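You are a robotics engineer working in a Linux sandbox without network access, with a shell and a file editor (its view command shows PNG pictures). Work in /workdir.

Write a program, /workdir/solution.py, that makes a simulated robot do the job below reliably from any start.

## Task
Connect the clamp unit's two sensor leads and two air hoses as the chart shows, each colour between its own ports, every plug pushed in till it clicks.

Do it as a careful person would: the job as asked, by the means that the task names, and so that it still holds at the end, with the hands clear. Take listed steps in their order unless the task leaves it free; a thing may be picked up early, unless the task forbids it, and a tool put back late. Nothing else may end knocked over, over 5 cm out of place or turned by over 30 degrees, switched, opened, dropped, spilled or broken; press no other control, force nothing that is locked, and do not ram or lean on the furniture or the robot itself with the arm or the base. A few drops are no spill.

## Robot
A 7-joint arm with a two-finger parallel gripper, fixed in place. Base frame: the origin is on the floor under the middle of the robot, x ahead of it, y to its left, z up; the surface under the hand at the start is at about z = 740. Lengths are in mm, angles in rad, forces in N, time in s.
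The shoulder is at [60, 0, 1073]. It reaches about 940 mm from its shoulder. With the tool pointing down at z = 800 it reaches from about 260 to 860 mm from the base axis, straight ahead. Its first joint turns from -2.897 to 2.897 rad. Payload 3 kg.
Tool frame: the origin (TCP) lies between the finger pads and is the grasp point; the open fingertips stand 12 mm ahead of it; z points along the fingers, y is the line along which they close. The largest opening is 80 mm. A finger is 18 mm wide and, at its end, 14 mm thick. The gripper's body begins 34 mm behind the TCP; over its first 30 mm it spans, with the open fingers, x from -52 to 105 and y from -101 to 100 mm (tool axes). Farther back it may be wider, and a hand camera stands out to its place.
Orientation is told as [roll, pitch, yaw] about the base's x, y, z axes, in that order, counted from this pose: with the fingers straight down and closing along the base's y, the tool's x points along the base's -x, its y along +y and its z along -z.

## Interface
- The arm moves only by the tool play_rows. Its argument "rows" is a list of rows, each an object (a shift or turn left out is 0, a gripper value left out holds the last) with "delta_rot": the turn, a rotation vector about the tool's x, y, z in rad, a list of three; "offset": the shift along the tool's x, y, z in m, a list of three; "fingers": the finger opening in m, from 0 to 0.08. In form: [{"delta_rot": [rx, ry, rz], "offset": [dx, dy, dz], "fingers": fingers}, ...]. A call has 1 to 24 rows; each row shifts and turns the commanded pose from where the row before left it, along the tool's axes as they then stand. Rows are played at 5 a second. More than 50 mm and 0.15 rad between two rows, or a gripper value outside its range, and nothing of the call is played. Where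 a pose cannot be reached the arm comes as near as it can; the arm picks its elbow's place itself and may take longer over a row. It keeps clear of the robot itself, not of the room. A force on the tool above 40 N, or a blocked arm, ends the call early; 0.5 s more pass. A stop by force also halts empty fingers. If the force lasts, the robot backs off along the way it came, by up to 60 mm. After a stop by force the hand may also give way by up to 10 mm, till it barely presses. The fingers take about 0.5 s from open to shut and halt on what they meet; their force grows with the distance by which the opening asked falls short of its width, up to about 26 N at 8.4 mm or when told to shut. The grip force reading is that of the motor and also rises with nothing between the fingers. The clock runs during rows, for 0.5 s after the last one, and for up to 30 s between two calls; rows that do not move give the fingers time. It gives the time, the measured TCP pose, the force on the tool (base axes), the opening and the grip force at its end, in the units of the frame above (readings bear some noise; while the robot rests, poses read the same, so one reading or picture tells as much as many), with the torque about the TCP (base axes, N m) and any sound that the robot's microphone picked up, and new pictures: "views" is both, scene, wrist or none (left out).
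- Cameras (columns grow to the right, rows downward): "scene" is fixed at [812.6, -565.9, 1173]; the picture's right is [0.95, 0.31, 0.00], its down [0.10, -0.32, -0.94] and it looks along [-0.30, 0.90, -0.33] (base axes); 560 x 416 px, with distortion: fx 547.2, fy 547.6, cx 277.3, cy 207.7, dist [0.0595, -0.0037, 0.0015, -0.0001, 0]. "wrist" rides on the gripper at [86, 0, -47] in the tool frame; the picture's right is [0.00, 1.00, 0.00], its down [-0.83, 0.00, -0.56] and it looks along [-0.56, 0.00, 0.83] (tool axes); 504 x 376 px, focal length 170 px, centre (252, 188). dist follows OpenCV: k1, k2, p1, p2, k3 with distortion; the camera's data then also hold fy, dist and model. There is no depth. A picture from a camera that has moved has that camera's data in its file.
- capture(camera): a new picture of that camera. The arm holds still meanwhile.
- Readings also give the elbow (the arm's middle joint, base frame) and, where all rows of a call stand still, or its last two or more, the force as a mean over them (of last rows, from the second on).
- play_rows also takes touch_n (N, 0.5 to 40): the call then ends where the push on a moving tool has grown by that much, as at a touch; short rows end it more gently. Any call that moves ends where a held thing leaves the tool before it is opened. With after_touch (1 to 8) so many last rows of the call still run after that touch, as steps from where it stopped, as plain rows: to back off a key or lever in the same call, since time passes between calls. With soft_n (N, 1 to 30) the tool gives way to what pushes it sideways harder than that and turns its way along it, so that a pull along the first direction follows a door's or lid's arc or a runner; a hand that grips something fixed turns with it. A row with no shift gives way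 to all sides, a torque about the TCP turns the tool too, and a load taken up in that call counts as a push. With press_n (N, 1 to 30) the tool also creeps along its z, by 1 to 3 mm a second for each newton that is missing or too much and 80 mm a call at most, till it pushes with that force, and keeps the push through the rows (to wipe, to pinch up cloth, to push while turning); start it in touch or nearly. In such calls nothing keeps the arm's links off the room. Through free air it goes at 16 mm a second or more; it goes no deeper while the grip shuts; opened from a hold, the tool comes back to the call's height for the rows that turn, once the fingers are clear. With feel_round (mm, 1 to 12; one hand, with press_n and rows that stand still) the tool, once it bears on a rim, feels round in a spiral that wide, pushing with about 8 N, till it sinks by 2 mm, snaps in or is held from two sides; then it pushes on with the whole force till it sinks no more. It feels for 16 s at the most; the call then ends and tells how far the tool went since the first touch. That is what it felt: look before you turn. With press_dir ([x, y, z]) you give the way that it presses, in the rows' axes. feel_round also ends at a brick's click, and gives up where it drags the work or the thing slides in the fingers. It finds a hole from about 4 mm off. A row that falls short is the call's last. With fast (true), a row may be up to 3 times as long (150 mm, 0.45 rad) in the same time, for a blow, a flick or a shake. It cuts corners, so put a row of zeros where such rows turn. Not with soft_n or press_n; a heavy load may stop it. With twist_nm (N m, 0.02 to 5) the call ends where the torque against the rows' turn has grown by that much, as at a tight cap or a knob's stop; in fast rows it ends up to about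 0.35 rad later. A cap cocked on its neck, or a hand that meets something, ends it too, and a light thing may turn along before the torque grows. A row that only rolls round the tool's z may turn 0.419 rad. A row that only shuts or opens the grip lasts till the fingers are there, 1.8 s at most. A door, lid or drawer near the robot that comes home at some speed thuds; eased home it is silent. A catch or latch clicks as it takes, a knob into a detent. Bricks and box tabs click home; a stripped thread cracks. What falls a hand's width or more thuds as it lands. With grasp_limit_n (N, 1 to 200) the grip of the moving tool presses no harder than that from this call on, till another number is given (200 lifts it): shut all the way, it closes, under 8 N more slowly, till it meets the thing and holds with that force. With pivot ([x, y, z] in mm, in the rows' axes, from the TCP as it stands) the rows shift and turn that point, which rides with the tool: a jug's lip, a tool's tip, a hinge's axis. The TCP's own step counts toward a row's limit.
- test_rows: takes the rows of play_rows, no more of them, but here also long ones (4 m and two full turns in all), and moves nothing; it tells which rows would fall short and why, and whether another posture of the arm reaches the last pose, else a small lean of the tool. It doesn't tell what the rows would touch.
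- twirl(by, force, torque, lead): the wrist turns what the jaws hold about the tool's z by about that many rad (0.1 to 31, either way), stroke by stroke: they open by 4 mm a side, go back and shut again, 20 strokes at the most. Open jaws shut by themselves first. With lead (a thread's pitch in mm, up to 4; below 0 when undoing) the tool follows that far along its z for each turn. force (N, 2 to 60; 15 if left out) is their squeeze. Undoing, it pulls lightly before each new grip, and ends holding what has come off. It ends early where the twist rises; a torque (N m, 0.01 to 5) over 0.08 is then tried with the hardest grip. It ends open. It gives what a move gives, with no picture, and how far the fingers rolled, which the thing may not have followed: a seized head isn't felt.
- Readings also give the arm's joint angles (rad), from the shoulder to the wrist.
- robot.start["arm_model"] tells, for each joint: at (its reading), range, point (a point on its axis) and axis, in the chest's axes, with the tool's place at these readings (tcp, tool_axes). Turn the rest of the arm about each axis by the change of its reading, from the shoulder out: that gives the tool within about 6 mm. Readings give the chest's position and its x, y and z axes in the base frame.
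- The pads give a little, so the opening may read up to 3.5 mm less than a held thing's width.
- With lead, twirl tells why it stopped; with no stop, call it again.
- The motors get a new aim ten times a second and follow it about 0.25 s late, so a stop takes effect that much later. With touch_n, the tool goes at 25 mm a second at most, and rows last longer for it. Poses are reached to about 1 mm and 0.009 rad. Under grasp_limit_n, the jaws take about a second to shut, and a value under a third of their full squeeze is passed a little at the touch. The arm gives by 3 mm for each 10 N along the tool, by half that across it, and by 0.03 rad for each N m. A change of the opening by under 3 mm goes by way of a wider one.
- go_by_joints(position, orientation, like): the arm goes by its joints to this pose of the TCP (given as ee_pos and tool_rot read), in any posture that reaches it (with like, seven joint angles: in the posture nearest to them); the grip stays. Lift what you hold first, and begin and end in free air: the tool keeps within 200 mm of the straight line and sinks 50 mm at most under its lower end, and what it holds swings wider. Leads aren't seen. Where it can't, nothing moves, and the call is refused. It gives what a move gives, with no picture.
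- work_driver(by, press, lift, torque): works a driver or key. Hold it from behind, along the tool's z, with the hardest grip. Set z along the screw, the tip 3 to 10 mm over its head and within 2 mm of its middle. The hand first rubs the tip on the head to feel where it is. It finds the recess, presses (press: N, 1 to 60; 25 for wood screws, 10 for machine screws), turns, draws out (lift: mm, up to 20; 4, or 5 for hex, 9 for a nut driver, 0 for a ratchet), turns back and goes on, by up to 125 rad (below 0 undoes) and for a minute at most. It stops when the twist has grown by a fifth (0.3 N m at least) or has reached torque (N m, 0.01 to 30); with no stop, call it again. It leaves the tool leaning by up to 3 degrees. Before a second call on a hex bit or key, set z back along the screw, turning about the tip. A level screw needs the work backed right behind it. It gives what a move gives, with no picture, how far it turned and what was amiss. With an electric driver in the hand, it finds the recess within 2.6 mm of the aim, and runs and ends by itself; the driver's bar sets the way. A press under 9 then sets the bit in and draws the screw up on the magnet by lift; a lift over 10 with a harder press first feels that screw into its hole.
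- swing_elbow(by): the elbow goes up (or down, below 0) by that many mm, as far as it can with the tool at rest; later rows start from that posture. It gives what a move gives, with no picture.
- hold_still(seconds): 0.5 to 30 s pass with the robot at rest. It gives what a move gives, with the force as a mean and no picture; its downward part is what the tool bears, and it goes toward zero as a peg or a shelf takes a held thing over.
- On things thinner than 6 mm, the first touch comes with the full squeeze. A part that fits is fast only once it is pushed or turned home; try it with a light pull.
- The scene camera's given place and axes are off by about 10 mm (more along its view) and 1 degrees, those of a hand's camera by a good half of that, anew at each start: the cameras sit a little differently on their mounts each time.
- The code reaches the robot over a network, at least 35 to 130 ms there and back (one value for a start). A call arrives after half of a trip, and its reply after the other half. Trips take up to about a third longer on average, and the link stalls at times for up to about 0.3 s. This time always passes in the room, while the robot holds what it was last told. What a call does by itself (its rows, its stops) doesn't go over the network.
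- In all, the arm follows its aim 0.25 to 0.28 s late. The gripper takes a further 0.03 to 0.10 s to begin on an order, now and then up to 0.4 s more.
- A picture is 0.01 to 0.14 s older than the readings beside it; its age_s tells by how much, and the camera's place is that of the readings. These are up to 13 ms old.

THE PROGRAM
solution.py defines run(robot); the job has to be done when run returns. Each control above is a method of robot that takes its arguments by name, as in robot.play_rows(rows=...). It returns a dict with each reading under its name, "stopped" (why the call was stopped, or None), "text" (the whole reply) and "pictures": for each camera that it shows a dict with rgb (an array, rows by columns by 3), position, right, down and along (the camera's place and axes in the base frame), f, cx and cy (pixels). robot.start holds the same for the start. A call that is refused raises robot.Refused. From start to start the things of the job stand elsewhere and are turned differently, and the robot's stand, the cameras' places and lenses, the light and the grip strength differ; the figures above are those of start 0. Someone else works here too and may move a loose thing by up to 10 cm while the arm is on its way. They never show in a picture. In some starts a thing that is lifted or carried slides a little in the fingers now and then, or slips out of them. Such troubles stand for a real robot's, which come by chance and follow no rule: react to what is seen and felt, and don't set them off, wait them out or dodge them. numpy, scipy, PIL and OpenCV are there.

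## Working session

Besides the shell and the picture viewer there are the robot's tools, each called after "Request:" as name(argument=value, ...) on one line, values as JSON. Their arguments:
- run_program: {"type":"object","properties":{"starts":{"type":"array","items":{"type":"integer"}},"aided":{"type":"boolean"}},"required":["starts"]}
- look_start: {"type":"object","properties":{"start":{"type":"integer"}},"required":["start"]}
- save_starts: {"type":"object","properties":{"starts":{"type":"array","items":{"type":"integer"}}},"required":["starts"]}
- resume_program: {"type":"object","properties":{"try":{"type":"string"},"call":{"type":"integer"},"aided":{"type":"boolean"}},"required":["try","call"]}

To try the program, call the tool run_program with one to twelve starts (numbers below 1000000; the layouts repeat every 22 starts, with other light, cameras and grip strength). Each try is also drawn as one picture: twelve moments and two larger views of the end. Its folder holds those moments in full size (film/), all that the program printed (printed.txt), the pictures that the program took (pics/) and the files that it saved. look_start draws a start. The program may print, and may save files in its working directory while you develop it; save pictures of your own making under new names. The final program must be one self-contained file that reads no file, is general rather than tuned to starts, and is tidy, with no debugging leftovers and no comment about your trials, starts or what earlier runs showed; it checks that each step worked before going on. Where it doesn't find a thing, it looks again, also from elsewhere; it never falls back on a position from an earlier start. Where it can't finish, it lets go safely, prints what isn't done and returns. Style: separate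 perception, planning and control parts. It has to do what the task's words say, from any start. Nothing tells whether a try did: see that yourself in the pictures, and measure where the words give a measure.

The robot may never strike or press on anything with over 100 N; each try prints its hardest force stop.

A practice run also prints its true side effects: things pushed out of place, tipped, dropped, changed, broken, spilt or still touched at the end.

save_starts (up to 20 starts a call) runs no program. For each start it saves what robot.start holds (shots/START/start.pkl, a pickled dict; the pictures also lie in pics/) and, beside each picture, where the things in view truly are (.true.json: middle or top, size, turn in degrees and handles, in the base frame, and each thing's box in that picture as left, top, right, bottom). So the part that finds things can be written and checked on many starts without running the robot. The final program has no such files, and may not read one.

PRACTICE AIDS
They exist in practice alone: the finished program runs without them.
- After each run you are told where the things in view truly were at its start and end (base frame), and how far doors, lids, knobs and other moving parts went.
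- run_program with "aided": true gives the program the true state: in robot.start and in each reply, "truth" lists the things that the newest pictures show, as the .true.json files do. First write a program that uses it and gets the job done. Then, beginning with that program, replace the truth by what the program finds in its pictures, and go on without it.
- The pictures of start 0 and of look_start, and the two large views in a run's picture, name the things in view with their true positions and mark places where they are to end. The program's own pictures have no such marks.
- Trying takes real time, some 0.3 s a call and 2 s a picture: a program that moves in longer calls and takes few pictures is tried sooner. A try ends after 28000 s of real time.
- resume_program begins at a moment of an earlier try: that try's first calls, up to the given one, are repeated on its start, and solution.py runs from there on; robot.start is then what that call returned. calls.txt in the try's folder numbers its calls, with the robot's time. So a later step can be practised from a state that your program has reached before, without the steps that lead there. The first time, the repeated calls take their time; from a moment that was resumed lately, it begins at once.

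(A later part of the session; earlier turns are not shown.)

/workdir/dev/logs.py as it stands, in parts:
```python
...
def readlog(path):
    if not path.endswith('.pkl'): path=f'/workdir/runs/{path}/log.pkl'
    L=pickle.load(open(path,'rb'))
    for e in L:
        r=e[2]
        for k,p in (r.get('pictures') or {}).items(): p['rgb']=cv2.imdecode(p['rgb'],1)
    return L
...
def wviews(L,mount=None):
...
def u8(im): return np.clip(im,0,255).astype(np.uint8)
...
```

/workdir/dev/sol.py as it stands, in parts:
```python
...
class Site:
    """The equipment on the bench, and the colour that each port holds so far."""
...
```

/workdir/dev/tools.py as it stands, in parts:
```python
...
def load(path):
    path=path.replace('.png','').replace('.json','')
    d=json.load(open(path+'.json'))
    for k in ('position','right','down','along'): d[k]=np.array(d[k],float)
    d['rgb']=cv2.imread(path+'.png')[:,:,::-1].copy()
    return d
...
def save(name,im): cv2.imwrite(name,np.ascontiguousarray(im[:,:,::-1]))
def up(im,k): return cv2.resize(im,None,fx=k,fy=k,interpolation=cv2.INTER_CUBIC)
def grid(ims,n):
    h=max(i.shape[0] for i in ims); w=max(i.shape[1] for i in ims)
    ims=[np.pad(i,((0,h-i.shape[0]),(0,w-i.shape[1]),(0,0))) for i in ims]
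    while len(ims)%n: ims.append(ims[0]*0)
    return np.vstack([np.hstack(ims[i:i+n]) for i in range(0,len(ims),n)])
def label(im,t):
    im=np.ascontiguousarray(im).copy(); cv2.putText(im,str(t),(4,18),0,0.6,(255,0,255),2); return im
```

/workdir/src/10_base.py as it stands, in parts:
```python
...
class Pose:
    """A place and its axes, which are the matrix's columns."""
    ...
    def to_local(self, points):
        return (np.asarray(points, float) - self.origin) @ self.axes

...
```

View /workdir/runs/008_start0/film.png

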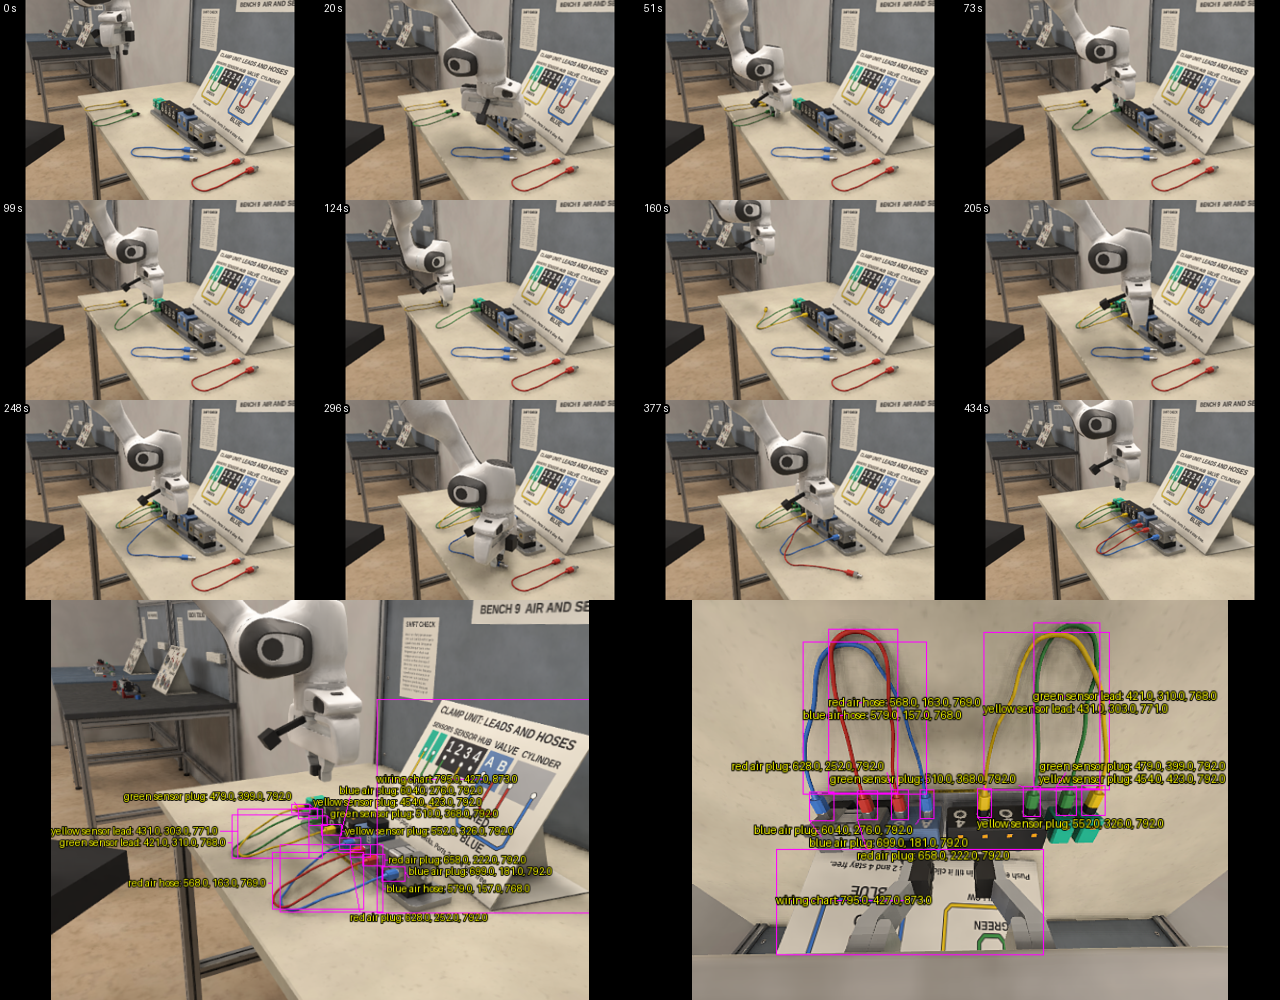

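```bash
cd /workdir/runs/008_start0 && ls . film | head -40; cat notes.txt
```

```text
.:
calls.txt
film
film.png
kept.pkl
log.pkl
notes.txt
pics
printed.txt
solution.py

film:
00_0s.png
01_20s.png
02_51s.png
03_73s.png
04_99s.png
05_124s.png
06_160s.png
07_205s.png
08_248s.png
09_296s.png
10_377s.png
11_434s.png
11 equipment misfit=0.13 count=8 chart=0.86 unit=[464.6,433.1,792.1]
12 ends colour=green at=['(-20,-76,10d)', '(-70,-87,13d)'] covered=0 step=Grasp cost=0.00
12 ends colour=yellow at=['(-203,-69,-5d)', '(-154,-75,-7d)'] covered=0 step=Grasp cost=0.00
14 close off=[-1.2,1.2,0.0] turn=0.03 cost=0.00
18 grip short=0.57 width=13.50
19 hold quality=0.92 held=[-4.5,0.0,7.6] seen=[-4.0,0.0,7.5] tip=3.22 width=13.50
21 hold quality=0.93 held=[-4.5,0.0,7.6] seen=[-4.9,0.0,8.2] tip=3.04 width=13.50
23 push out=-0.60 clicked=True miss=[0.6,0.2,-0.2]
24 pull free=False moved=0.00
28 ends colour=green at=['(-70,-84,43d)'] covered=0 step=Grasp cost=12.00
30 close off=[-1.4,0.1,0.0] turn=-0.03 cost=12.00
34 grip short=0.07 width=13.60
35 hold quality=0.94 held=[-3.6,0.0,7.0] seen=[-5.1,0.0,8.7] tip=1.75 width=13.60
37 hold quality=0.92 held=[-3.6,0.0,7.0] seen=[-4.0,0.0,7.7] tip=4.03 width=13.60
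39 push out=-0.77 clicked=True miss=[0.8,0.4,0.2]
40 pull free=False moved=0.04
44 ends colour=yellow at=['(-154,-76,-7d)', '(-204,-70,-5d)'] covered=0 step=Grasp cost=0.00
46 close off=[-1.3,0.6,0.0] turn=-0.00 cost=0.00
50 grip short=-0.73 width=13.20
51 hold quality=0.91 held=[-4.7,0.0,6.6] seen=[-1.8,-0.0,4.1] tip=1.30 width=13.20
53 hold quality=0.86 held=[-4.7,0.0,6.6] seen=[-2.0,-0.0,4.6] tip=0.84 width=13.20
55 push out=0.15 clicked=True miss=[-0.1,0.0,-0.1]
56 pull free=False moved=0.06
60 ends colour=yellow at=['(-98,-93,64d)'] covered=0 step=Grasp cost=0.00
62 close off=[-0.3,0.4,0.0] turn=0.01 cost=0.00
66 grip short=-0.43 width=13.60
67 hold quality=0.90 held=[-4.0,0.0,6.7] seen=[-2.0,0.0,6.0] tip=1.08 width=13.60
69 hold quality=0.92 held=[-4.0,0.0,6.7] seen=[-0.8,0.0,5.3] tip=5.13 width=13.50
71 push out=-1.46 clicked=True miss=[1.5,0.1,0.3]
72 pull free=False moved=0.03
77 ends colour=red at=['(505,58,2d)', '(454,55,5d)'] covered=0 step=Drag cost=63.40
77 ends colour=blue at=['(334,-37,-32d)', '(375,-66,-34d)'] covered=0 step=Drag cost=55.14
83 pinch short=0.47 width=2.90 at=(306,-77,-22d) to=(307,-147,4d)
87 ends colour=red at=['(505,57,2d)', '(455,54,4d)'] covered=0 step=Drag cost=62.42
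87 ends colour=blue at=['(303,-98,8d)', '(374,-72,-6d)'] covered=0 step=Grasp cost=0.00
89 close off=[-0.4,-0.3,0.0] turn=-0.03 cost=0.00
93 grip short=0.47 width=13.70
94 hold quality=0.93 held=[-3.6,0.0,7.5] seen=[-2.4,0.0,6.8] tip=6.63 width=13.70
96 hold quality=0.85 held=[-3.6,0.0,7.5] seen=[-2.2,0.0,6.2] tip=6.38 width=13.70
98 push out=0.36 clicked=True miss=[-0.4,0.2,-0.0]
99 pull free=False moved=-0.00
103 ends colour=blue at=['(371,-70,-41d)'] covered=0 step=Drag cost=45.91
109 pinch short=-0.33 width=2.70 at=(342,-102,-41d) to=(363,-136,-2d)
113 ends colour=blue at=['(390,-108,-56d)'] covered=0 step=Grasp cost=6.00
115 close off=[-1.2,-0.2,0.0] turn=-0.02 cost=0.00
119 grip short=0.37 width=13.70
120 hold quality=0.93 held=[-4.0,0.0,7.5] seen=[-3.1,-0.0,7.3] tip=6.02 width=13.70
122 hold quality=0.93 held=[-4.0,0.0,7.5] seen=[-3.0,0.0,7.0] tip=5.64 width=13.60
124 push out=0.46 clicked=True miss=[-0.5,0.2,-0.1]
125 pull free=False moved=0.11
129 ends colour=red at=['(454,55,1d)', '(504,57,0d)'] covered=0 step=Drag cost=68.85
135 pinch short=-0.13 width=2.90 at=(456,-38,21d) to=(455,-168,21d)
139 ends colour=red at=['(503,-42,4d)', '(428,-80,17d)'] covered=0 step=Grasp cost=0.00
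141 close off=[-0.2,-0.5,0.0] turn=0.03 cost=0.00
145 grip short=-0.83 width=13.30
146 hold quality=0.91 held=[-4.4,0.0,6.3] seen=[-1.8,0.0,4.6] tip=8.63 width=13.30
148 hold quality=0.92 held=[-4.4,0.0,6.3] seen=[-3.6,-0.0,5.8] tip=7.10 width=13.30
150 push out=0.79 clicked=True miss=[-0.8,-0.1,-0.1]
151 pull free=False moved=0.09
155 ends colour=red at=['(471,-52,-55d)'] covered=0 step=Grasp cost=12.00
157 close off=[0.4,-0.6,0.0] turn=0.00 cost=12.00
161 grip short=-0.33 width=13.90
162 hold quality=0.90 held=[-4.5,0.0,6.6] seen=[-3.7,-0.0,7.0] tip=2.25 width=13.90
164 hold quality=0.91 held=[-4.5,0.0,6.6] seen=[-3.3,-0.0,6.7] tip=3.35 width=13.90
166 push out=-1.25 clicked=True miss=[1.3,0.3,-0.4]
167 pull free=False moved=-0.01
171 end real=465.14 cpu=36.83 sim=434.00
```

```bash
cd /workdir
git init -q 2>/dev/null; printf 'runs\nshots\nv\npics\n__pycache__\n*.pkl\n' > .gitignore; git add -A >/dev/null 2>&1; git -c user.name=a -c user.email=a@b commit -qm "first full job"
```

```text
bash: git: command not found
```

Request:
run_program(starts=[1,3,6,8,9,13,16,19], aided=true)

```text
start 1: the program ran to its end; ended at 520 s after 199 calls; force stops 0; side effects: none; picture: runs/009_start1/film.png
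truly, at the start (base frame, mm): yellow sensor lead middle [130.0, 620.0, 743.0]; yellow sensor plug middle [210.0, 697.0, 747.0], turned -59.0 degrees; yellow sensor plug middle [236.0, 653.0, 747.0], turned -59.0 degrees; green sensor lead middle [180.0, 428.0, 743.0]; green sensor plug middle [268.0, 495.0, 747.0], turned -66.0 degrees; green sensor plug middle [289.0, 449.0, 747.0], turned -66.0 degrees; blue air hose middle [613.0, -12.0, 744.0]; blue air plug middle [618.0, 100.0, 747.0], turned -14.0 degrees; blue air plug middle [665.0, 89.0, 747.0], turned -17.0 degrees; red air hose middle [662.0, 0.0, 743.0]; red air plug middle [750.0, 70.0, 747.0], turned -65.0 degrees; red air plug middle [771.0, 24.0, 747.0], turned -63.0 degrees; wiring chart middle [694.0, 468.0, 873.0], turned -63.0 degrees
truly, at the end (base frame, mm): yellow sensor lead middle [320.0, 346.0, 772.0]; yellow sensor plug middle [348.0, 459.0, 792.0], turned -45.0 degrees; yellow sensor plug middle [446.0, 361.0, 792.0], turned -45.0 degrees; green sensor lead middle [315.0, 345.0, 768.0]; green sensor plug middle [373.0, 434.0, 792.0], turned -44.0 degrees; green sensor plug middle [403.0, 404.0, 792.0], turned -45.0 degrees; blue air hose middle [474.0, 193.0, 768.0]; blue air plug middle [498.0, 312.0, 792.0], turned -46.0 degrees; blue air plug middle [593.0, 217.0, 792.0], turned -45.0 degrees; red air hose middle [462.0, 198.0, 768.0]; red air plug middle [522.0, 288.0, 792.0], turned -45.0 degrees; red air plug middle [552.0, 258.0, 792.0], turned -45.0 degrees; wiring chart middle [694.0, 468.0, 873.0], turned -63.0 degrees
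Trying again: the plug did not click into cylinder 1
connected: 8

start 3: the program ran to its end; ended at 451 s after 162 calls; force stops 0; side effects: none; picture: runs/009_start3/film.png
truly, at the start (base frame, mm): yellow sensor lead middle [143.0, 674.0, 744.0]; yellow sensor plug middle [226.0, 750.0, 747.0], turned -64.0 degrees; yellow sensor plug middle [255.0, 689.0, 747.0], turned -66.0 degrees; green sensor lead middle [226.0, 694.0, 743.0]; green sensor plug middle [323.0, 746.0, 747.0], turned -73.0 degrees; green sensor plug middle [336.0, 698.0, 747.0], turned -75.0 degrees; blue air hose middle [660.0, 229.0, 743.0]; blue air plug middle [742.0, 307.0, 747.0], turned -59.0 degrees; blue air plug middle [767.0, 264.0, 747.0], turned -59.0 degrees; red air hose middle [712.0, 32.0, 743.0]; red air plug middle [748.0, 138.0, 747.0], turned -32.0 degrees; red air plug middle [790.0, 111.0, 747.0], turned -32.0 degrees
truly, at the end (base frame, mm): yellow sensor lead middle [361.0, 445.0, 768.0]; yellow sensor plug middle [384.0, 565.0, 792.0], turned -46.0 degrees; yellow sensor plug middle [481.0, 467.0, 792.0], turned -45.0 degrees; green sensor lead middle [350.0, 452.0, 768.0]; green sensor plug middle [408.0, 541.0, 792.0], turned -45.0 degrees; green sensor plug middle [439.0, 510.0, 791.0], turned -45.0 degrees; blue air hose middle [510.0, 298.0, 768.0]; blue air plug middle [533.0, 418.0, 792.0], turned -46.0 degrees; blue air plug middle [628.0, 323.0, 792.0], turned -45.0 degrees; red air hose middle [497.0, 304.0, 768.0]; red air plug middle [557.0, 393.0, 791.0], turned -45.0 degrees; red air plug middle [587.0, 364.0, 792.0], turned -45.0 degrees; wiring chart middle [782.0, 599.0, 873.0], turned -52.0 degrees
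connected: 8

start 6: the program ran to its end; ended at 452 s after 171 calls; force stops 0; side effects: none; picture: runs/009_start6/film.png
truly, at the start (base frame, mm): yellow sensor lead middle [256.0, 386.0, 743.0]; yellow sensor plug middle [302.0, 487.0, 747.0], turned -37.0 degrees; yellow sensor plug middle [341.0, 456.0, 747.0], turned -38.0 degrees; green sensor lead middle [327.0, 498.0, 743.0]; green sensor plug middle [391.0, 588.0, 747.0], turned -48.0 degrees; green sensor plug middle [424.0, 551.0, 747.0], turned -48.0 degrees; blue air hose middle [573.0, 31.0, 743.0]; blue air plug middle [631.0, 127.0, 747.0], turned -44.0 degrees; blue air plug middle [667.0, 93.0, 747.0], turned -44.0 degrees; red air hose middle [782.0, 79.0, 743.0]; red air plug middle [884.0, 127.0, 747.0], turned -78.0 degrees; red air plug middle [894.0, 78.0, 747.0], turned -78.0 degrees
truly, at the end (base frame, mm): yellow sensor lead middle [431.0, 304.0, 767.0]; yellow sensor plug middle [454.0, 423.0, 792.0], turned -45.0 degrees; yellow sensor plug middle [552.0, 326.0, 791.0], turned -45.0 degrees; green sensor lead middle [420.0, 310.0, 769.0]; green sensor plug middle [478.0, 399.0, 792.0], turned -45.0 degrees; green sensor plug middle [510.0, 368.0, 792.0], turned -45.0 degrees; blue air hose middle [579.0, 156.0, 768.0]; blue air plug middle [604.0, 276.0, 792.0], turned -45.0 degrees; blue air plug middle [699.0, 181.0, 792.0], turned -45.0 degrees; red air hose middle [567.0, 163.0, 769.0]; red air plug middle [628.0, 252.0, 792.0], turned -45.0 degrees; red air plug middle [658.0, 222.0, 792.0], turned -45.0 degrees; wiring chart middle [842.0, 456.0, 873.0], turned -32.0 degrees
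connected: 8

start 8: the program ran to its end; ended at 551 s after 200 calls; force stops 0; side effects: none; picture: runs/009_start8/film.png
truly, at the start (base frame, mm): yellow sensor lead middle [415.0, 549.0, 743.0]; yellow sensor plug middle [426.0, 659.0, 747.0], turned -19.0 degrees; yellow sensor plug middle [473.0, 643.0, 747.0], turned -19.0 degrees; green sensor lead middle [306.0, 459.0, 743.0]; green sensor plug middle [406.0, 505.0, 747.0], turned -78.0 degrees; green sensor plug middle [416.0, 457.0, 747.0], turned -78.0 degrees; blue air hose middle [613.0, 69.0, 743.0]; blue air plug middle [697.0, 143.0, 747.0], turned -61.0 degrees; blue air plug middle [721.0, 99.0, 747.0], turned -61.0 degrees; red air hose middle [795.0, 177.0, 743.0]; red air plug middle [880.0, 252.0, 747.0], turned -63.0 degrees; red air plug middle [903.0, 207.0, 747.0], turned -63.0 degrees
truly, at the end (base frame, mm): yellow sensor lead middle [463.0, 343.0, 771.0]; yellow sensor plug middle [490.0, 459.0, 792.0], turned -45.0 degrees; yellow sensor plug middle [587.0, 361.0, 792.0], turned -45.0 degrees; green sensor lead middle [460.0, 342.0, 769.0]; green sensor plug middle [514.0, 434.0, 793.0], turned -43.0 degrees; green sensor plug middle [545.0, 404.0, 792.0], turned -45.0 degrees; blue air hose middle [614.0, 192.0, 768.0]; blue air plug middle [640.0, 311.0, 792.0], turned -45.0 degrees; blue air plug middle [734.0, 217.0, 792.0], turned -46.0 degrees; red air hose middle [795.0, 177.0, 743.0]; red air plug middle [880.0, 252.0, 747.0], turned -63.0 degrees; red air plug middle [903.0, 207.0, 747.0], turned -63.0 degrees; wiring chart middle [790.0, 599.0, 873.0], turned -36.0 degrees
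Trying again: no plug of the red lead can be found and reached
Trying again: no plug of the red lead can be found and reached
Trying again: no plug of the red lead can be found and reached
Trying again: no plug of the red lead can be found and reached
Trying again: no plug of the red lead can be found and reached
Trying again: no plug of the red lead can be found and reached
Trying again: no plug of the red lead can be found and reached
Trying again: no plug of the red lead can be found and reached
Trying again: no plug of the red lead can be found and reached
Trying again: no plug of the red lead can be found and reached
Trying again: no plug of the red lead can be found and reached
Trying again: no plug of the red lead can be found and reached
Trying again: no plug of the red lead can be found and reached
Trying again: no plug of the red lead can be found and reached
Trying again: no plug of the red lead can be found and reached
connected: 6

start 9: the program ran to its end; ended at 539 s after 201 calls; force stops 1, the hardest at 40 N; side effects: none; picture: runs/009_start9/film.png
truly, at the start (base frame, mm): yellow sensor lead middle [246.0, 606.0, 743.0]; yellow sensor plug middle [295.0, 705.0, 747.0], turned -40.0 degrees; yellow sensor plug middle [334.0, 673.0, 747.0], turned -40.0 degrees; green sensor lead middle [428.0, 608.0, 743.0]; green sensor plug middle [420.0, 718.0, 747.0], turned -9.0 degrees; green sensor plug middle [469.0, 711.0, 747.0], turned -9.0 degrees; blue air hose middle [745.0, 307.0, 743.0]; blue air plug middle [847.0, 359.0, 747.0], turned -82.0 degrees; blue air plug middle [854.0, 309.0, 747.0], turned -82.0 degrees; red air hose middle [779.0, 69.0, 743.0]; red air plug middle [825.0, 171.0, 747.0], turned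 -37.0 degrees; red air plug middle [865.0, 141.0, 747.0], turned -37.0 degrees
truly, at the end (base frame, mm): yellow sensor lead middle [467.0, 480.0, 767.0]; yellow sensor plug middle [489.0, 600.0, 791.0], turned -44.0 degrees; yellow sensor plug middle [587.0, 502.0, 792.0], turned -45.0 degrees; green sensor lead middle [458.0, 484.0, 767.0]; green sensor plug middle [513.0, 576.0, 791.0], turned -45.0 degrees; green sensor plug middle [544.0, 545.0, 792.0], turned -47.0 degrees; blue air hose middle [622.0, 329.0, 768.0]; blue air plug middle [639.0, 453.0, 792.0], turned -46.0 degrees; blue air plug middle [734.0, 358.0, 792.0], turned -45.0 degrees; red air hose middle [603.0, 339.0, 768.0]; red air plug middle [663.0, 429.0, 792.0], turned -45.0 degrees; red air plug middle [693.0, 399.0, 792.0], turned -45.0 degrees; wiring chart middle [774.0, 742.0, 873.0], turned -60.0 degrees
Trying again: the cable was missed
connected: 8

start 13: the program ran to its end; ended at 483 s after 169 calls; force stops 0; side effects: none; picture: runs/009_start13/film.png
truly, at the start (base frame, mm): yellow sensor lead middle [315.0, 667.0, 743.0]; yellow sensor plug middle [406.0, 730.0, 747.0], turned -69.0 degrees; yellow sensor plug middle [424.0, 683.0, 747.0], turned -69.0 degrees; green sensor lead middle [321.0, 537.0, 743.0]; green sensor plug middle [394.0, 620.0, 747.0], turned -54.0 degrees; green sensor plug middle [423.0, 580.0, 747.0], turned -54.0 degrees; blue air hose middle [763.0, 199.0, 743.0]; blue air plug middle [856.0, 266.0, 747.0], turned -72.0 degrees; blue air plug middle [871.0, 219.0, 747.0], turned -72.0 degrees; red air hose middle [756.0, 10.0, 743.0]; red air plug middle [802.0, 112.0, 747.0], turned -37.0 degrees; red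 air plug middle [841.0, 82.0, 747.0], turned -37.0 degrees
truly, at the end (base frame, mm): yellow sensor lead middle [395.0, 341.0, 768.0]; yellow sensor plug middle [419.0, 459.0, 792.0], turned -46.0 degrees; yellow sensor plug middle [517.0, 361.0, 792.0], turned -45.0 degrees; green sensor lead middle [385.0, 345.0, 768.0]; green sensor plug middle [443.0, 434.0, 792.0], turned -45.0 degrees; green sensor plug middle [474.0, 404.0, 792.0], turned -45.0 degrees; blue air hose middle [546.0, 188.0, 771.0]; blue air plug middle [569.0, 311.0, 792.0], turned -45.0 degrees; blue air plug middle [664.0, 217.0, 792.0], turned -45.0 degrees; red air hose middle [534.0, 196.0, 767.0]; red air plug middle [593.0, 287.0, 792.0], turned -44.0 degrees; red air plug middle [622.0, 258.0, 792.0], turned -45.0 degrees; wiring chart middle [709.0, 521.0, 873.0], turned -40.0 degrees
Trying again: the plug cannot be taken where it lies
connected: 8

start 16: the program ran to its end; ended at 796 s after 302 calls; force stops 0; side effects: none; picture: runs/009_start16/film.png
truly, at the start (base frame, mm): yellow sensor lead middle [161.0, 676.0, 743.0]; yellow sensor plug middle [249.0, 743.0, 747.0], turned -66.0 degrees; yellow sensor plug middle [270.0, 697.0, 747.0], turned -66.0 degrees; green sensor lead middle [273.0, 453.0, 743.0]; green sensor plug middle [293.0, 561.0, 747.0], turned -24.0 degrees; green sensor plug middle [339.0, 541.0, 747.0], turned -24.0 degrees; blue air hose middle [742.0, 220.0, 746.0]; blue air plug middle [792.0, 320.0, 747.0], turned -41.0 degrees; blue air plug middle [831.0, 289.0, 747.0], turned -43.0 degrees; red air hose middle [776.0, 223.0, 744.0]; red air plug middle [880.0, 264.0, 747.0], turned -82.0 degrees; red air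 plug middle [889.0, 213.0, 747.0], turned -81.0 degrees
truly, at the end (base frame, mm): yellow sensor lead middle [361.0, 443.0, 770.0]; yellow sensor plug middle [384.0, 564.0, 791.0], turned -44.0 degrees; yellow sensor plug middle [481.0, 467.0, 791.0], turned -45.0 degrees; green sensor lead middle [350.0, 451.0, 767.0]; green sensor plug middle [408.0, 541.0, 792.0], turned -44.0 degrees; green sensor plug middle [439.0, 509.0, 791.0], turned -45.0 degrees; blue air hose middle [426.0, 251.0, 746.0]; blue air plug middle [380.0, 343.0, 749.0], turned -136.0 degrees; blue air plug middle [403.0, 354.0, 748.0], turned 177.0 degrees; red air hose middle [498.0, 304.0, 769.0]; red air plug middle [558.0, 394.0, 792.0], turned -45.0 degrees; red air plug middle [587.0, 364.0, 792.0], turned -45.0 degrees; wiring chart middle [721.0, 609.0, 873.0], turned -29.0 degrees
Trying again: the plug did not click into sensor 2
Trying again: the plug did not click into hub 3
Trying again: the fingers came down on something
Trying again: the fingers came down on something
Trying again: the arm was stopped: stopped in row 8: the force on the tool changed by as much as was asked; the commanded pose now lies on the row's line, as far along as the tool got
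Trying again: the fingers came down on something
Trying again: the arm was stopped: stopped in row 4: the held thing left the tool; the commanded pose is now the measured one
Trying again: the fingers came down on something
connected: 6

start 19: the program ran to its end; ended at 420 s after 161 calls; force stops 0; side effects: none; picture: runs/009_start19/film.png
truly, at the start (base frame, mm): yellow sensor lead middle [186.0, 543.0, 743.0]; yellow sensor plug middle [242.0, 638.0, 747.0], turned -43.0 degrees; yellow sensor plug middle [278.0, 604.0, 747.0], turned -43.0 degrees; green sensor lead middle [254.0, 466.0, 743.0]; green sensor plug middle [302.0, 566.0, 747.0], turned -39.0 degrees; green sensor plug middle [341.0, 535.0, 747.0], turned -39.0 degrees; blue air hose middle [453.0, 330.0, 743.0]; blue air plug middle [557.0, 369.0, 747.0], turned -83.0 degrees; blue air plug middle [565.0, 320.0, 747.0], turned -82.0 degrees; red air hose middle [676.0, 64.0, 743.0]; red air plug middle [719.0, 168.0, 747.0], turned -36.0 degrees; red air plug middle [759.0, 139.0, 747.0], turned -36.0 degrees
truly, at the end (base frame, mm): yellow sensor lead middle [325.0, 480.0, 770.0]; yellow sensor plug middle [348.0, 600.0, 792.0], turned -45.0 degrees; yellow sensor plug middle [446.0, 502.0, 791.0], turned -45.0 degrees; green sensor lead middle [316.0, 486.0, 768.0]; green sensor plug middle [373.0, 576.0, 792.0], turned -44.0 degrees; green sensor plug middle [403.0, 545.0, 792.0], turned -45.0 degrees; blue air hose middle [473.0, 333.0, 768.0]; blue air plug middle [498.0, 453.0, 792.0], turned -45.0 degrees; blue air plug middle [593.0, 358.0, 792.0], turned -45.0 degrees; red air hose middle [462.0, 339.0, 769.0]; red air plug middle [522.0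, 429.0, 792.0], turned -45.0 degrees; red air plug middle [552.0, 399.0, 792.0], turned -44.0 degrees; wiring chart middle [660.0, 722.0, 873.0], turned -50.0 degrees
connected: 8
```

```bash
cd /workdir/runs; mkdir -p ../bak && cp -r ../src ../bak/src_009; for s in 1 3 6 8 9 13 16 19; do tail -1 009_start$s/notes.txt; done; cat 009_start16/notes.txt | cut -c1-170
```

```text
199 end real=575.22 cpu=44.66 sim=519.70
162 end real=499.88 cpu=39.25 sim=450.70
171 end real=507.24 cpu=39.49 sim=452.10
200 end real=512.36 cpu=56.38 sim=550.90
201 end real=568.17 cpu=46.65 sim=538.80
169 end real=532.10 cpu=41.69 sim=483.40
302 end real=817.01 cpu=87.30 sim=795.70
161 end real=453.30 cpu=42.08 sim=419.90
11 equipment misfit=0.17 count=8 chart=0.96 unit=[393.8,575.4,791.8]
12 ends colour=green at=['(-61,-81,21d)', '(-15,-62,19d)'] covered=0 step=Grasp cost=6.00
12 ends colour=yellow at=['(-173,0,-24d)', '(-220,18,-19d)'] covered=0 step=Grasp cost=0.00
14 close off=[-0.8,1.0,0.0] turn=0.01 cost=6.00
18 grip short=0.37 width=13.20
19 hold quality=0.87 held=[-4.5,0.0,7.4] seen=[-8.9,0.0,8.7] tip=-8.19 width=13.20
21 hold quality=0.86 held=[-4.5,0.0,7.4] seen=[-10.6,0.0,10.0] tip=-9.58 width=13.10
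23 push out=0.89 clicked=True miss=[-0.9,-0.3,-0.5]
24 pull free=False moved=0.12
28 ends colour=green at=['(-62,-79,39d)'] covered=0 step=Grasp cost=12.00
30 close off=[-1.4,0.8,0.0] turn=-0.03 cost=12.00
34 grip short=0.67 width=13.60
35 hold quality=0.90 held=[-3.8,0.0,7.7] seen=[-4.1,-0.0,7.7] tip=-1.25 width=13.60
37 hold quality=0.90 held=[-3.8,0.0,7.7] seen=[-5.9,-0.0,8.6] tip=-4.84 width=13.60
39 push out=-1.13 clicked=True miss=[1.1,-0.6,-0.4]
40 pull free=True moved=0.08
41 trouble text=the plug did not click into sensor 2
46 ends colour=green at=['(16,-89,43d)'] covered=0 step=Drag cost=45.76
52 pinch short=-0.03 width=2.50 at=(44,-121,40d) to=(24,-155,-0d)
56 ends colour=green at=['(-9,-113,49d)'] covered=0 step=Grasp cost=42.00
58 close off=[-1.3,1.3,0.0] turn=-0.01 cost=12.00
62 grip short=0.57 width=13.50
63 hold quality=0.88 held=[-4.1,0.0,7.6] seen=[-8.1,0.0,9.8] tip=-2.22 width=13.50
65 hold quality=0.90 held=[-4.1,0.0,7.6] seen=[-7.3,0.0,8.9] tip=-3.54 width=13.50
67 push out=-0.00 clicked=True miss=[0.0,-0.5,-0.2]
68 pull free=False moved=-0.00
72 ends colour=yellow at=['(-220,18,-23d)', '(-173,-0,-21d)'] covered=0 step=Grasp cost=0.00
74 close off=[-1.8,0.7,0.0] turn=-0.00 cost=0.00
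78 grip short=0.07 width=13.50
79 hold quality=0.87 held=[-4.2,0.0,7.1] seen=[-5.0,0.0,7.1] tip=-3.54 width=13.50
81 hold quality=0.81 held=[-4.2,0.0,7.1] seen=[-4.1,0.0,6.6] tip=-7.97 width=13.40
83 push out=-0.59 clicked=True miss=[0.6,-0.3,-0.2]
84 pull free=True moved=0.04
85 trouble text=the plug did not click into hub 3
90 ends colour=yellow at=['(141,-102,-37d)', '(-72,-67,35d)'] covered=0 step=Drag cost=76.30
96 pinch short=0.07 width=2.80 at=(59,-212,-28d) to=(224,-252,39d)
100 ends colour=yellow at=['(162,-131,22d)', '(60,-203,57d)'] covered=0 step=Grasp cost=130.00
102 close off=[-0.4,0.2,0.0] turn=0.01 cost=0.00
106 grip short=-0.33 width=13.40
107 hold quality=0.86 held=[-3.3,0.0,6.6] seen=[-5.4,-0.0,7.7] tip=-2.40 width=13.40
109 hold quality=0.83 held=[-3.3,0.0,6.6] seen=[-3.4,-0.0,6.8] tip=-6.99 width=13.30
111 push out=-0.04 clicked=True miss=[0.0,-0.5,-0.4]
112 pull free=False moved=0.06
116 ends colour=yellow at=['(51,-203,89d)'] covered=0 step=Grasp cost=129.90
118 close off=[-0.8,0.8,0.0] turn=-0.00 cost=173.64
122 grip short=2.47 width=13.50
123 hold quality=0.87 held=[-3.4,0.0,9.8] seen=[-4.5,0.0,10.2] tip=-2.27 width=13.50
125 hold quality=0.91 held=[-3.4,0.0,9.8] seen=[-6.3,-0.0,13.5] tip=-6.38 width=13.20
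127 push out=8.31 clicked=False miss=[-8.3,-0.3,0.3]
128 feel out=-0.48 clicked=True miss=[0.5,-0.7,1.0]
129 pull free=False moved=0.13
134 ends colour=red at=['(562,123,-35d)', '(604,93,-38d)'] covered=6 step=Drag cost=101.96
134 ends colour=blue at=['(512,105,0d)', '(462,100,4d)'] covered=2 step=Drag cost=90.45
140 pinch short=0.57 width=2.50 at=(482,-61,9d) to=(375,-242,-17d)
144 ends colour=red at=['(510,-59,-28d)', '(494,-60,-37d)'] covered=8 step=Grasp cost=70.36
144 ends colour=blue at=['(445,-94,-9d)', '(430,-96,-17d)'] covered=2 step=Grasp cost=88.74
146 close off=[-0.3,1.3,0.0] turn=0.02 cost=105.67
148 close off=[-0.4,0.1,0.0] turn=0.02 cost=115.92
150 trouble text=the fingers came down on something
153 ends colour=red at=['(510,-59,-29d)', '(495,-59,-37d)'] covered=6 step=Grasp cost=68.74
153 ends colour=blue at=['(446,-94,-8d)', '(430,-96,-17d)'] covered=2 step=Drag cost=107.71
159 pinch short=-0.03 width=2.50 at=(387,-225,-13d) to=(283,-221,-46d)
164 ends colour=red at=['(468,-117,-50d)', '(452,-114,-58d)'] covered=4 step=Grasp cost=71.94
164 ends colour=blue at=['(389,-129,-28d)'] covered=0 step=Grasp cost=204.25
166 close off=[1.6,-2.7,0.0] turn=-0.09 cost=192.68
168 trouble text=the fingers came down on something
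172 ends colour=red at=['(468,-117,-50d)', '(453,-113,-58d)'] covered=7 step=Grasp cost=71.94
172 ends colour=blue at=['(389,-130,-28d)'] covered=0 step=Drag cost=226.93
178 pinch short=5.77 width=3.20 at=(357,-189,-8d) to=(396,-188,28d)
182 ends colour=red at=['(482,-107,-24d)', '(462,-95,-47d)'] covered=1 step=Grasp cost=56.12
182 ends colour=blue at=['(384,-124,14d)'] covered=0 step=Drag cost=135.52
188 pinch short=0.57 width=2.50 at=(405,-204,34d) to=(366,-203,6d)
189 trouble text=the arm was stopped: stopped in row 8: the force on the tool changed by as much as was asked; the commanded pose now lies on the row's line, as far along
192 ends colour=red at=['(477,-112,-44d)', '(449,-104,-51d)'] covered=2 step=Grasp cost=68.12
192 ends colour=blue at=['(379,-124,-9d)'] covered=0 step=Drag cost=215.68
194 close off=[-0.2,0.2,0.0] turn=-0.00 cost=82.36
196 trouble text=the fingers came down on something
199 ends colour=red at=['(477,-112,-43d)', '(449,-105,-51d)'] covered=1 step=Drag cost=68.62
199 ends colour=blue at=['(379,-124,-9d)'] covered=0 step=Drag cost=220.55
205 pinch short=0.67 width=2.50 at=(415,-131,-56d) to=(245,-126,-94d)
209 ends colour=red at=['(448,-125,-63d)', '(290,-104,-69d)'] covered=6 step=Drag cost=46.52
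209 ends colour=blue at=['(200,-143,45d)', '(208,-133,16d)'] covered=2 step=Drag cost=183.17
215 pinch short=0.97 width=3.60 at=(267,-226,42d) to=(228,-236,21d)
219 ends colour=red at=['(398,-153,-54d)', '(282,-108,-68d)'] covered=2 step=Grasp cost=42.00
219 ends colour=blue at=['(202,-129,39d)', '(190,-136,26d)'] covered=2 step=Drag cost=101.13
221 close off=[-1.2,0.8,0.0] turn=-0.01 cost=12.00
225 grip short=0.47 width=13.40
226 hold quality=0.89 held=[-3.9,0.0,7.5] seen=[-7.5,0.0,8.4] tip=-2.66 width=13.40
228 hold quality=0.88 held=[-3.9,0.0,7.5] seen=[-9.8,-0.0,10.1] tip=-2.47 width=13.30
230 push out=1.06 clicked=True miss=[-1.1,-0.6,-0.1]
231 pull free=False moved=-0.03
235 ends colour=red at=['(414,-148,-59d)'] covered=3 step=Grasp cost=0.00
237 close off=[0.1,0.6,0.0] turn=0.02 cost=0.00
241 grip short=0.17 width=13.60
242 hold quality=0.83 held=[-3.8,0.0,7.2] seen=[-8.5,0.0,9.5] tip=-5.56 width=13.60
243 trouble text=the arm was stopped: stopped in row 4: the held thing left the tool; the commanded pose is now the measured one
246 ends colour=red at=['(385,-89,-35d)'] covered=3 step=Grasp cost=30.00
248 close off=[-0.4,0.5,0.0] turn=0.02 cost=0.00
252 grip short=0.87 width=13.30
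253 hold quality=0.84 held=[-4.0,0.0,7.9] seen=[-8.2,-0.0,10.0] tip=-4.63 width=13.30
255 hold quality=0.87 held=[-4.0,0.0,7.9] seen=[-8.7,0.0,10.4] tip=-1.60 width=13.30
257 push out=0.81 clicked=True miss=[-0.8,-0.4,-0.2]
258 pull free=False moved=0.00
262 ends colour=blue at=['(185,-141,68d)', '(195,-129,56d)'] covered=2 step=Drag cost=118.07
268 pinch short=-0.13 width=3.30 at=(290,-215,53d) to=(294,-250,41d)
272 ends colour=blue at=['(212,-149,41d)', '(191,-164,84d)'] covered=2 step=Drag cost=98.66
278 pinch short=3.17 width=2.60 at=(258,-200,39d) to=(212,-203,3d)
282 ends colour=blue at=['(175,-166,85d)', '(186,-144,34d)'] covered=2 step=Drag cost=86.51
288 pinch short=3.47 width=2.50 at=(228,-198,37d) to=(182,-212,3d)
292 ends colour=blue at=['(168,-171,82d)', '(164,-151,37d)'] covered=1 step=Grasp cost=166.49
294 close off=[3.0,8.2,0.0] turn=1.83 cost=266.24
296 close off=[-5.8,8.3,0.0] turn=-0.12 cost=240.79
298 trouble text=the fingers came down on something
302 end real=817.01 cpu=87.30 sim=795.70
```

View /workdir/runs/009_start16/film.png

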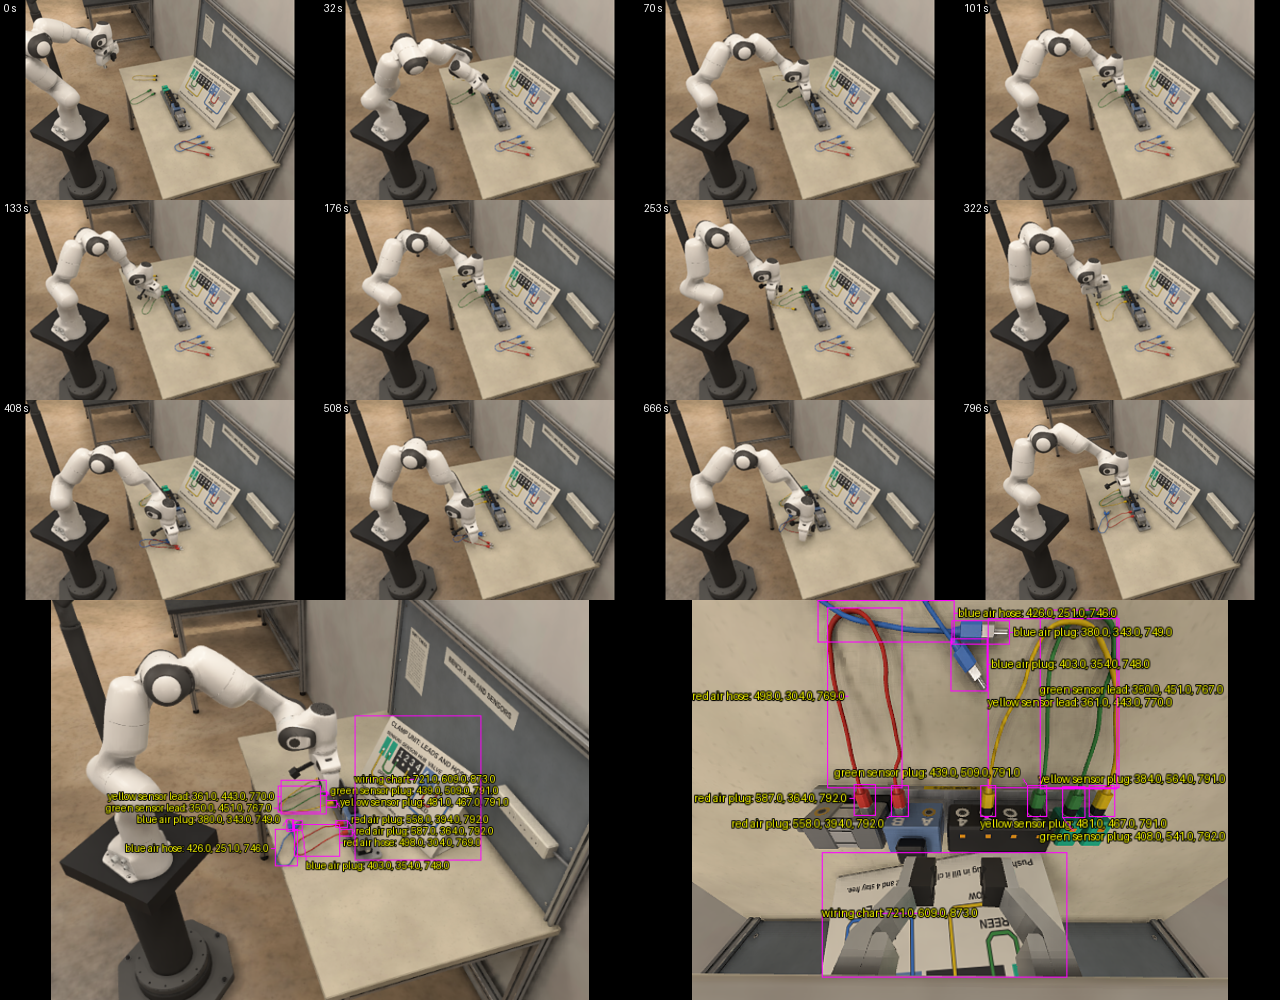

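```bash
cd /workdir/dev && cat > show.py <<'E'
from logs import *
def load_run(name):
    L=readlog(name); K=pickle.load(open(f'/workdir/runs/{name}/kept.pkl','rb'))
    def un(v):
        if isinstance(v,tuple) and v and isinstance(v[0],str) and v[0]=='pose': return Pose(v[1],v[2])
        if isinstance(v,list): return [un(x) for x in v]
        return v
    K=[(i,w,un(v)) for i,w,v in K]
    mount,unit,chart=[v for i,w,v in K if w=='site'][0]
    return L,K,mount,Site(unit,chart)
def calls(name,a,b):
    L,K,mount,site=load_run(name)
    for i in range(a,b+1):
        n,kw,r,st=L[i]
        if 'ee_pos' not in r: print(i,n,r); continue
        print(i,[s for s in st if s not in('play','try_move','move','look','sight','run','call')][:2],{k:v for k,v in kw.items() if k not in('rows','views','press_dir')},len(kw.get('rows',[])),site.unit.to_local(r['ee_pos']).round(1),'F',(np.array(r['wrist_force'])@site.unit.axes).round(1),r['grip_width'],r.get('heard') or '',(r['stopped'] or '')[:60])
def pics(name,idx,n=3,k=1,crop=None,out='v/a.png'):
    L,K,mount,site=load_run(name); ims=[]
    for v in wviews(L,mount):
        if v.call in idx:
            im=u8(v.rgb)
            if crop: im=im[crop[1]:crop[3],crop[0]:crop[2]]
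            ims.append(label(up(im,k),v.call))
    save(out,grid(ims,n))
if __name__=='__main__':
    if sys.argv[1]=='c': calls(sys.argv[2],int(sys.argv[3]),int(sys.argv[4]))
    else: pics(sys.argv[2],eval(sys.argv[3]),*[eval(a) for a in sys.argv[4:]])
E
python3 show.py c 009_start16 21 24;python3 show.py c 009_start16 37 44; python3 show.py c 009_start16 83 87; python3 show.py c 009_start16 241 244; for s in 1 9 13 8; do echo == $s; grep -B4 -m1 trouble ../runs/009_start$s/notes.txt | cut -c1-150; done
```

```text
21 ['check_hold', 'insert'] {'touch_n': 8} 3 [ 77.3 -48.1   8.1] F [ 0.9 -0.1 -0.1] 13.1  
22 ['insert'] {'touch_n': 6} 4 [ 78.  -33.6   7.1] F [0.6 1.2 0. ] 13.1  
23 ['insert', '<module>'] {'touch_n': 16} 10 [ 78.3 -20.3   6.9] F [ 0.9 -1.8  0. ] 13.1 snap stopped in row 10: the force on the tool changed by as much 
24 ['insert', '<module>'] {'touch_n': 6} 6 [ 78.4 -20.5   6.6] F [ 1.3  0.3 -0.5] 13.1  stopped in row 4: the force on the tool changed by as much a
37 ['check_hold', 'insert'] {'touch_n': 8} 3 [ 34.4 -47.    8.6] F [ 0.6  0.4 -0.1] 13.6  
38 ['insert'] {'touch_n': 6} 4 [ 34.4 -32.4   7.3] F [0.8 0.1 1.4] 13.6  
39 ['insert', '<module>'] {'touch_n': 16} 10 [ 34.6 -17.7   7.3] F [  1.4 -12.3   3.2] 13.6 snap 
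40 ['insert', '<module>'] {'touch_n': 6} 6 [ 34.6 -17.8   7.2] F [ 0.3  3.  -0.4] 13.6  
41 ['insert', '<module>'] {'touch_n': 10} 10 [ 32.5 -48.2   8.1] F [1.  0.1 0. ] 13.6 pop 
42 ['let_go', '<module>'] {'touch_n': 10} 6 [  32.9 -109.2   31.8] F [-0.1  0.1  0.1] 13.6  
43 ['let_go', '<module>'] {'touch_n': 4} 14 [  32.7 -111.2  -37.1] F [-0.9  1.1  0.5] 13.6  
44 ['set_fingers', 'let_go'] {} 4 [  32.7 -111.3  -37. ] F [ 0.8  0.2 -0.5] 24.3  
83 ['insert', '<module>'] {'touch_n': 16} 10 [138.3 -18.6   6.9] F [  1.  -13.7   4.1] 13.4 snap 
84 ['insert', '<module>'] {'touch_n': 6} 6 [138.2 -18.7   6.8] F [ 0.6  2.8 -1.4] 13.4  
85 ['insert', '<module>'] {'touch_n': 10} 10 [138.1 -48.9   7.3] F [ 0.1  0.7 -0.8] 13.4 pop 
86 ['let_go', '<module>'] {'touch_n': 10} 6 [ 137.4 -110.6   31. ] F [-0.4 -0.1  0. ] 13.4  
87 ['let_go', '<module>'] {'touch_n': 4} 14 [ 138.2 -110.   -37.6] F [ 0.  -0.1  0.2] 13.4  
241 ['set_fingers', 'take'] {} 4 [ 410.3 -150.1  -37.8] F [0.6 0.  0.8] 13.6  
242 ['check_hold', 'take'] {} 3 [ 410.3 -150.1  -37.8] F [-0.7 -0.1 -0.5] 13.6  
243 ['insert'] {'touch_n': 10} 12 [ 401.4 -143.4   31.9] F [ 0.  -0.4  0.3] 0.1  stopped in row 4: the held thing left the tool; the commande
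244 ['set_fingers', 'let_go'] {} 4 [ 401.8 -143.6   32. ] F [ 0.5 -1.1 -0.4] 23.9  
== 1
172 hold quality=0.86 held=[-4.1,0.0,7.1] seen=[-7.3,0.0,9.0] tip=0.86 width=13.20
174 hold quality=0.87 held=[-4.1,0.0,7.1] seen=[-8.6,0.0,9.5] tip=-1.76 width=13.20
176 push out=0.15 clicked=True miss=[-0.2,-0.3,-0.0]
177 pull free=True moved=0.04
178 trouble text=the plug did not click into cylinder 1
== 9
39 push out=0.08 clicked=True miss=[-0.1,-0.0,0.3]
40 pull free=False moved=0.72
44 ends colour=green at=['(-134,22,38d)', '(-94,52,35d)'] covered=1 step=Drag cost=175.54
50 pinch short=0.33 width=12.10 at=(-60,-87,9d) to=(-93,-213,-20d)
50 trouble text=the cable was missed
== 13
11 equipment misfit=0.15 count=8 chart=0.54 unit=[429.3,468.9,791.8]
12 ends colour=green at=['(-82,75,-10d)', '(-131,84,-8d)'] covered=0 step=Grasp cost=12.00
12 ends colour=yellow at=['(-153,150,-23d)'] covered=0 step=Grasp cost=0.00
14 close off=[-1.8,0.4,0.0] turn=0.00 cost=inf
14 trouble text=the plug cannot be taken where it lies
== 8
133 hold quality=0.89 held=[-3.3,0.0,6.8] seen=[-0.8,0.0,5.2] tip=8.54 width=13.20
135 push out=1.04 clicked=True miss=[-1.0,-0.2,-0.0]
136 pull free=False moved=-0.03
141 ends colour=red at=['(461,86,138d)', '(414,101,140d)'] covered=0 step=NoneType cost=None
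141 trouble text=no plug of the red lead can be found and reached
```

```bash
cd /workdir/dev && grep -h "equipment" ../runs/009*/notes.txt; python3 show.py c 009_start9 45 53; python3 show.py c 009_start9 39 40; python3 - <<'E'
from show import *
ims=[]
for name,idx in (('009_start9',(44,46)),('009_start13',(11-1,12,14)),('009_start8',(141,140,139))):
    L,K,mount,site=load_run(name)
    for v in wviews(L,mount):
        if v.call in idx: ims.append(label(u8(v.rgb),f'{name} {v.call}'))
save('v/a.png',grid(ims,3))
E
```

```text
11 equipment misfit=0.11 count=7 chart=0.91 unit=[358.1,469.1,791.9]
11 equipment misfit=0.15 count=8 chart=0.54 unit=[429.3,468.9,791.8]
11 equipment misfit=0.17 count=8 chart=0.96 unit=[393.8,575.4,791.8]
11 equipment misfit=0.17 count=8 chart=0.94 unit=[358.1,610.1,791.8]
11 equipment misfit=0.18 count=8 chart=0.85 unit=[394.2,575.1,791.7]
11 equipment misfit=0.10 count=8 chart=0.85 unit=[464.4,433.4,792.6]
11 equipment misfit=0.14 count=7 chart=0.42 unit=[500.0,469.0,792.2]
11 equipment misfit=0.17 count=8 chart=0.90 unit=[500.1,610.6,792.0]
45 ['look_closely', 'drag'] {} 14 [-57.9 -87.3  43.4] F [-0.6  0.3 -0.3] 24.4  
46 ['look_closely', 'drag'] {'touch_n': 8} 4 [-58.5 -87.   -9.8] F [-0.3 -0.4 -0.1] 24.4  
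47 ['descend', 'drag'] {'touch_n': 6} 1 [-59.5 -87.4 -14.9] F [ 1.3 -0.1  0.1] 24.4  
48 ['descend', 'drag'] {'touch_n': 5} 5 [-59.9 -88.4 -30.6] F [0.4 0.3 0.3] 24.4  
49 ['descend', 'drag'] {'touch_n': 5} 3 [-58.3 -85.9 -39.2] F [0.1 0.6 0.3] 24.4  
50 ['set_fingers', 'drag'] {} 4 [-58.7 -85.7 -39.6] F [-0.1 -0.4  1.1] 12.1  stopped in row 1: the force on the tool passed its limit at 
51 ['set_fingers', 'let_go'] {} 4 [-58.7 -85.7 -39.6] F [-0.1 -0.5  0.6] 24.0  
52 ['let_go', '<module>'] {} 2 [-60.  -84.3  -8.3] F [-0.8 -0.1 -0.3] 24.0  
53 ['find_ends', 'next_step'] {} 17 [ 174.2 -112.1  169. ] F [0.6 0.5 0.8] 24.0  
39 ['insert', '<module>'] {'touch_n': 16} 9 [  0.  -19.5   8. ] F [ 0.5 -1.2  0.3] 13.1 snap stopped in row 9: the force on the tool changed by as much a
40 ['insert', '<module>'] {'touch_n': 6} 7 [ -0.1 -20.2   8.1] F [ 0.4 -2.6  1.2] 13.1  stopped in row 5: the force on the tool changed by as much a
```

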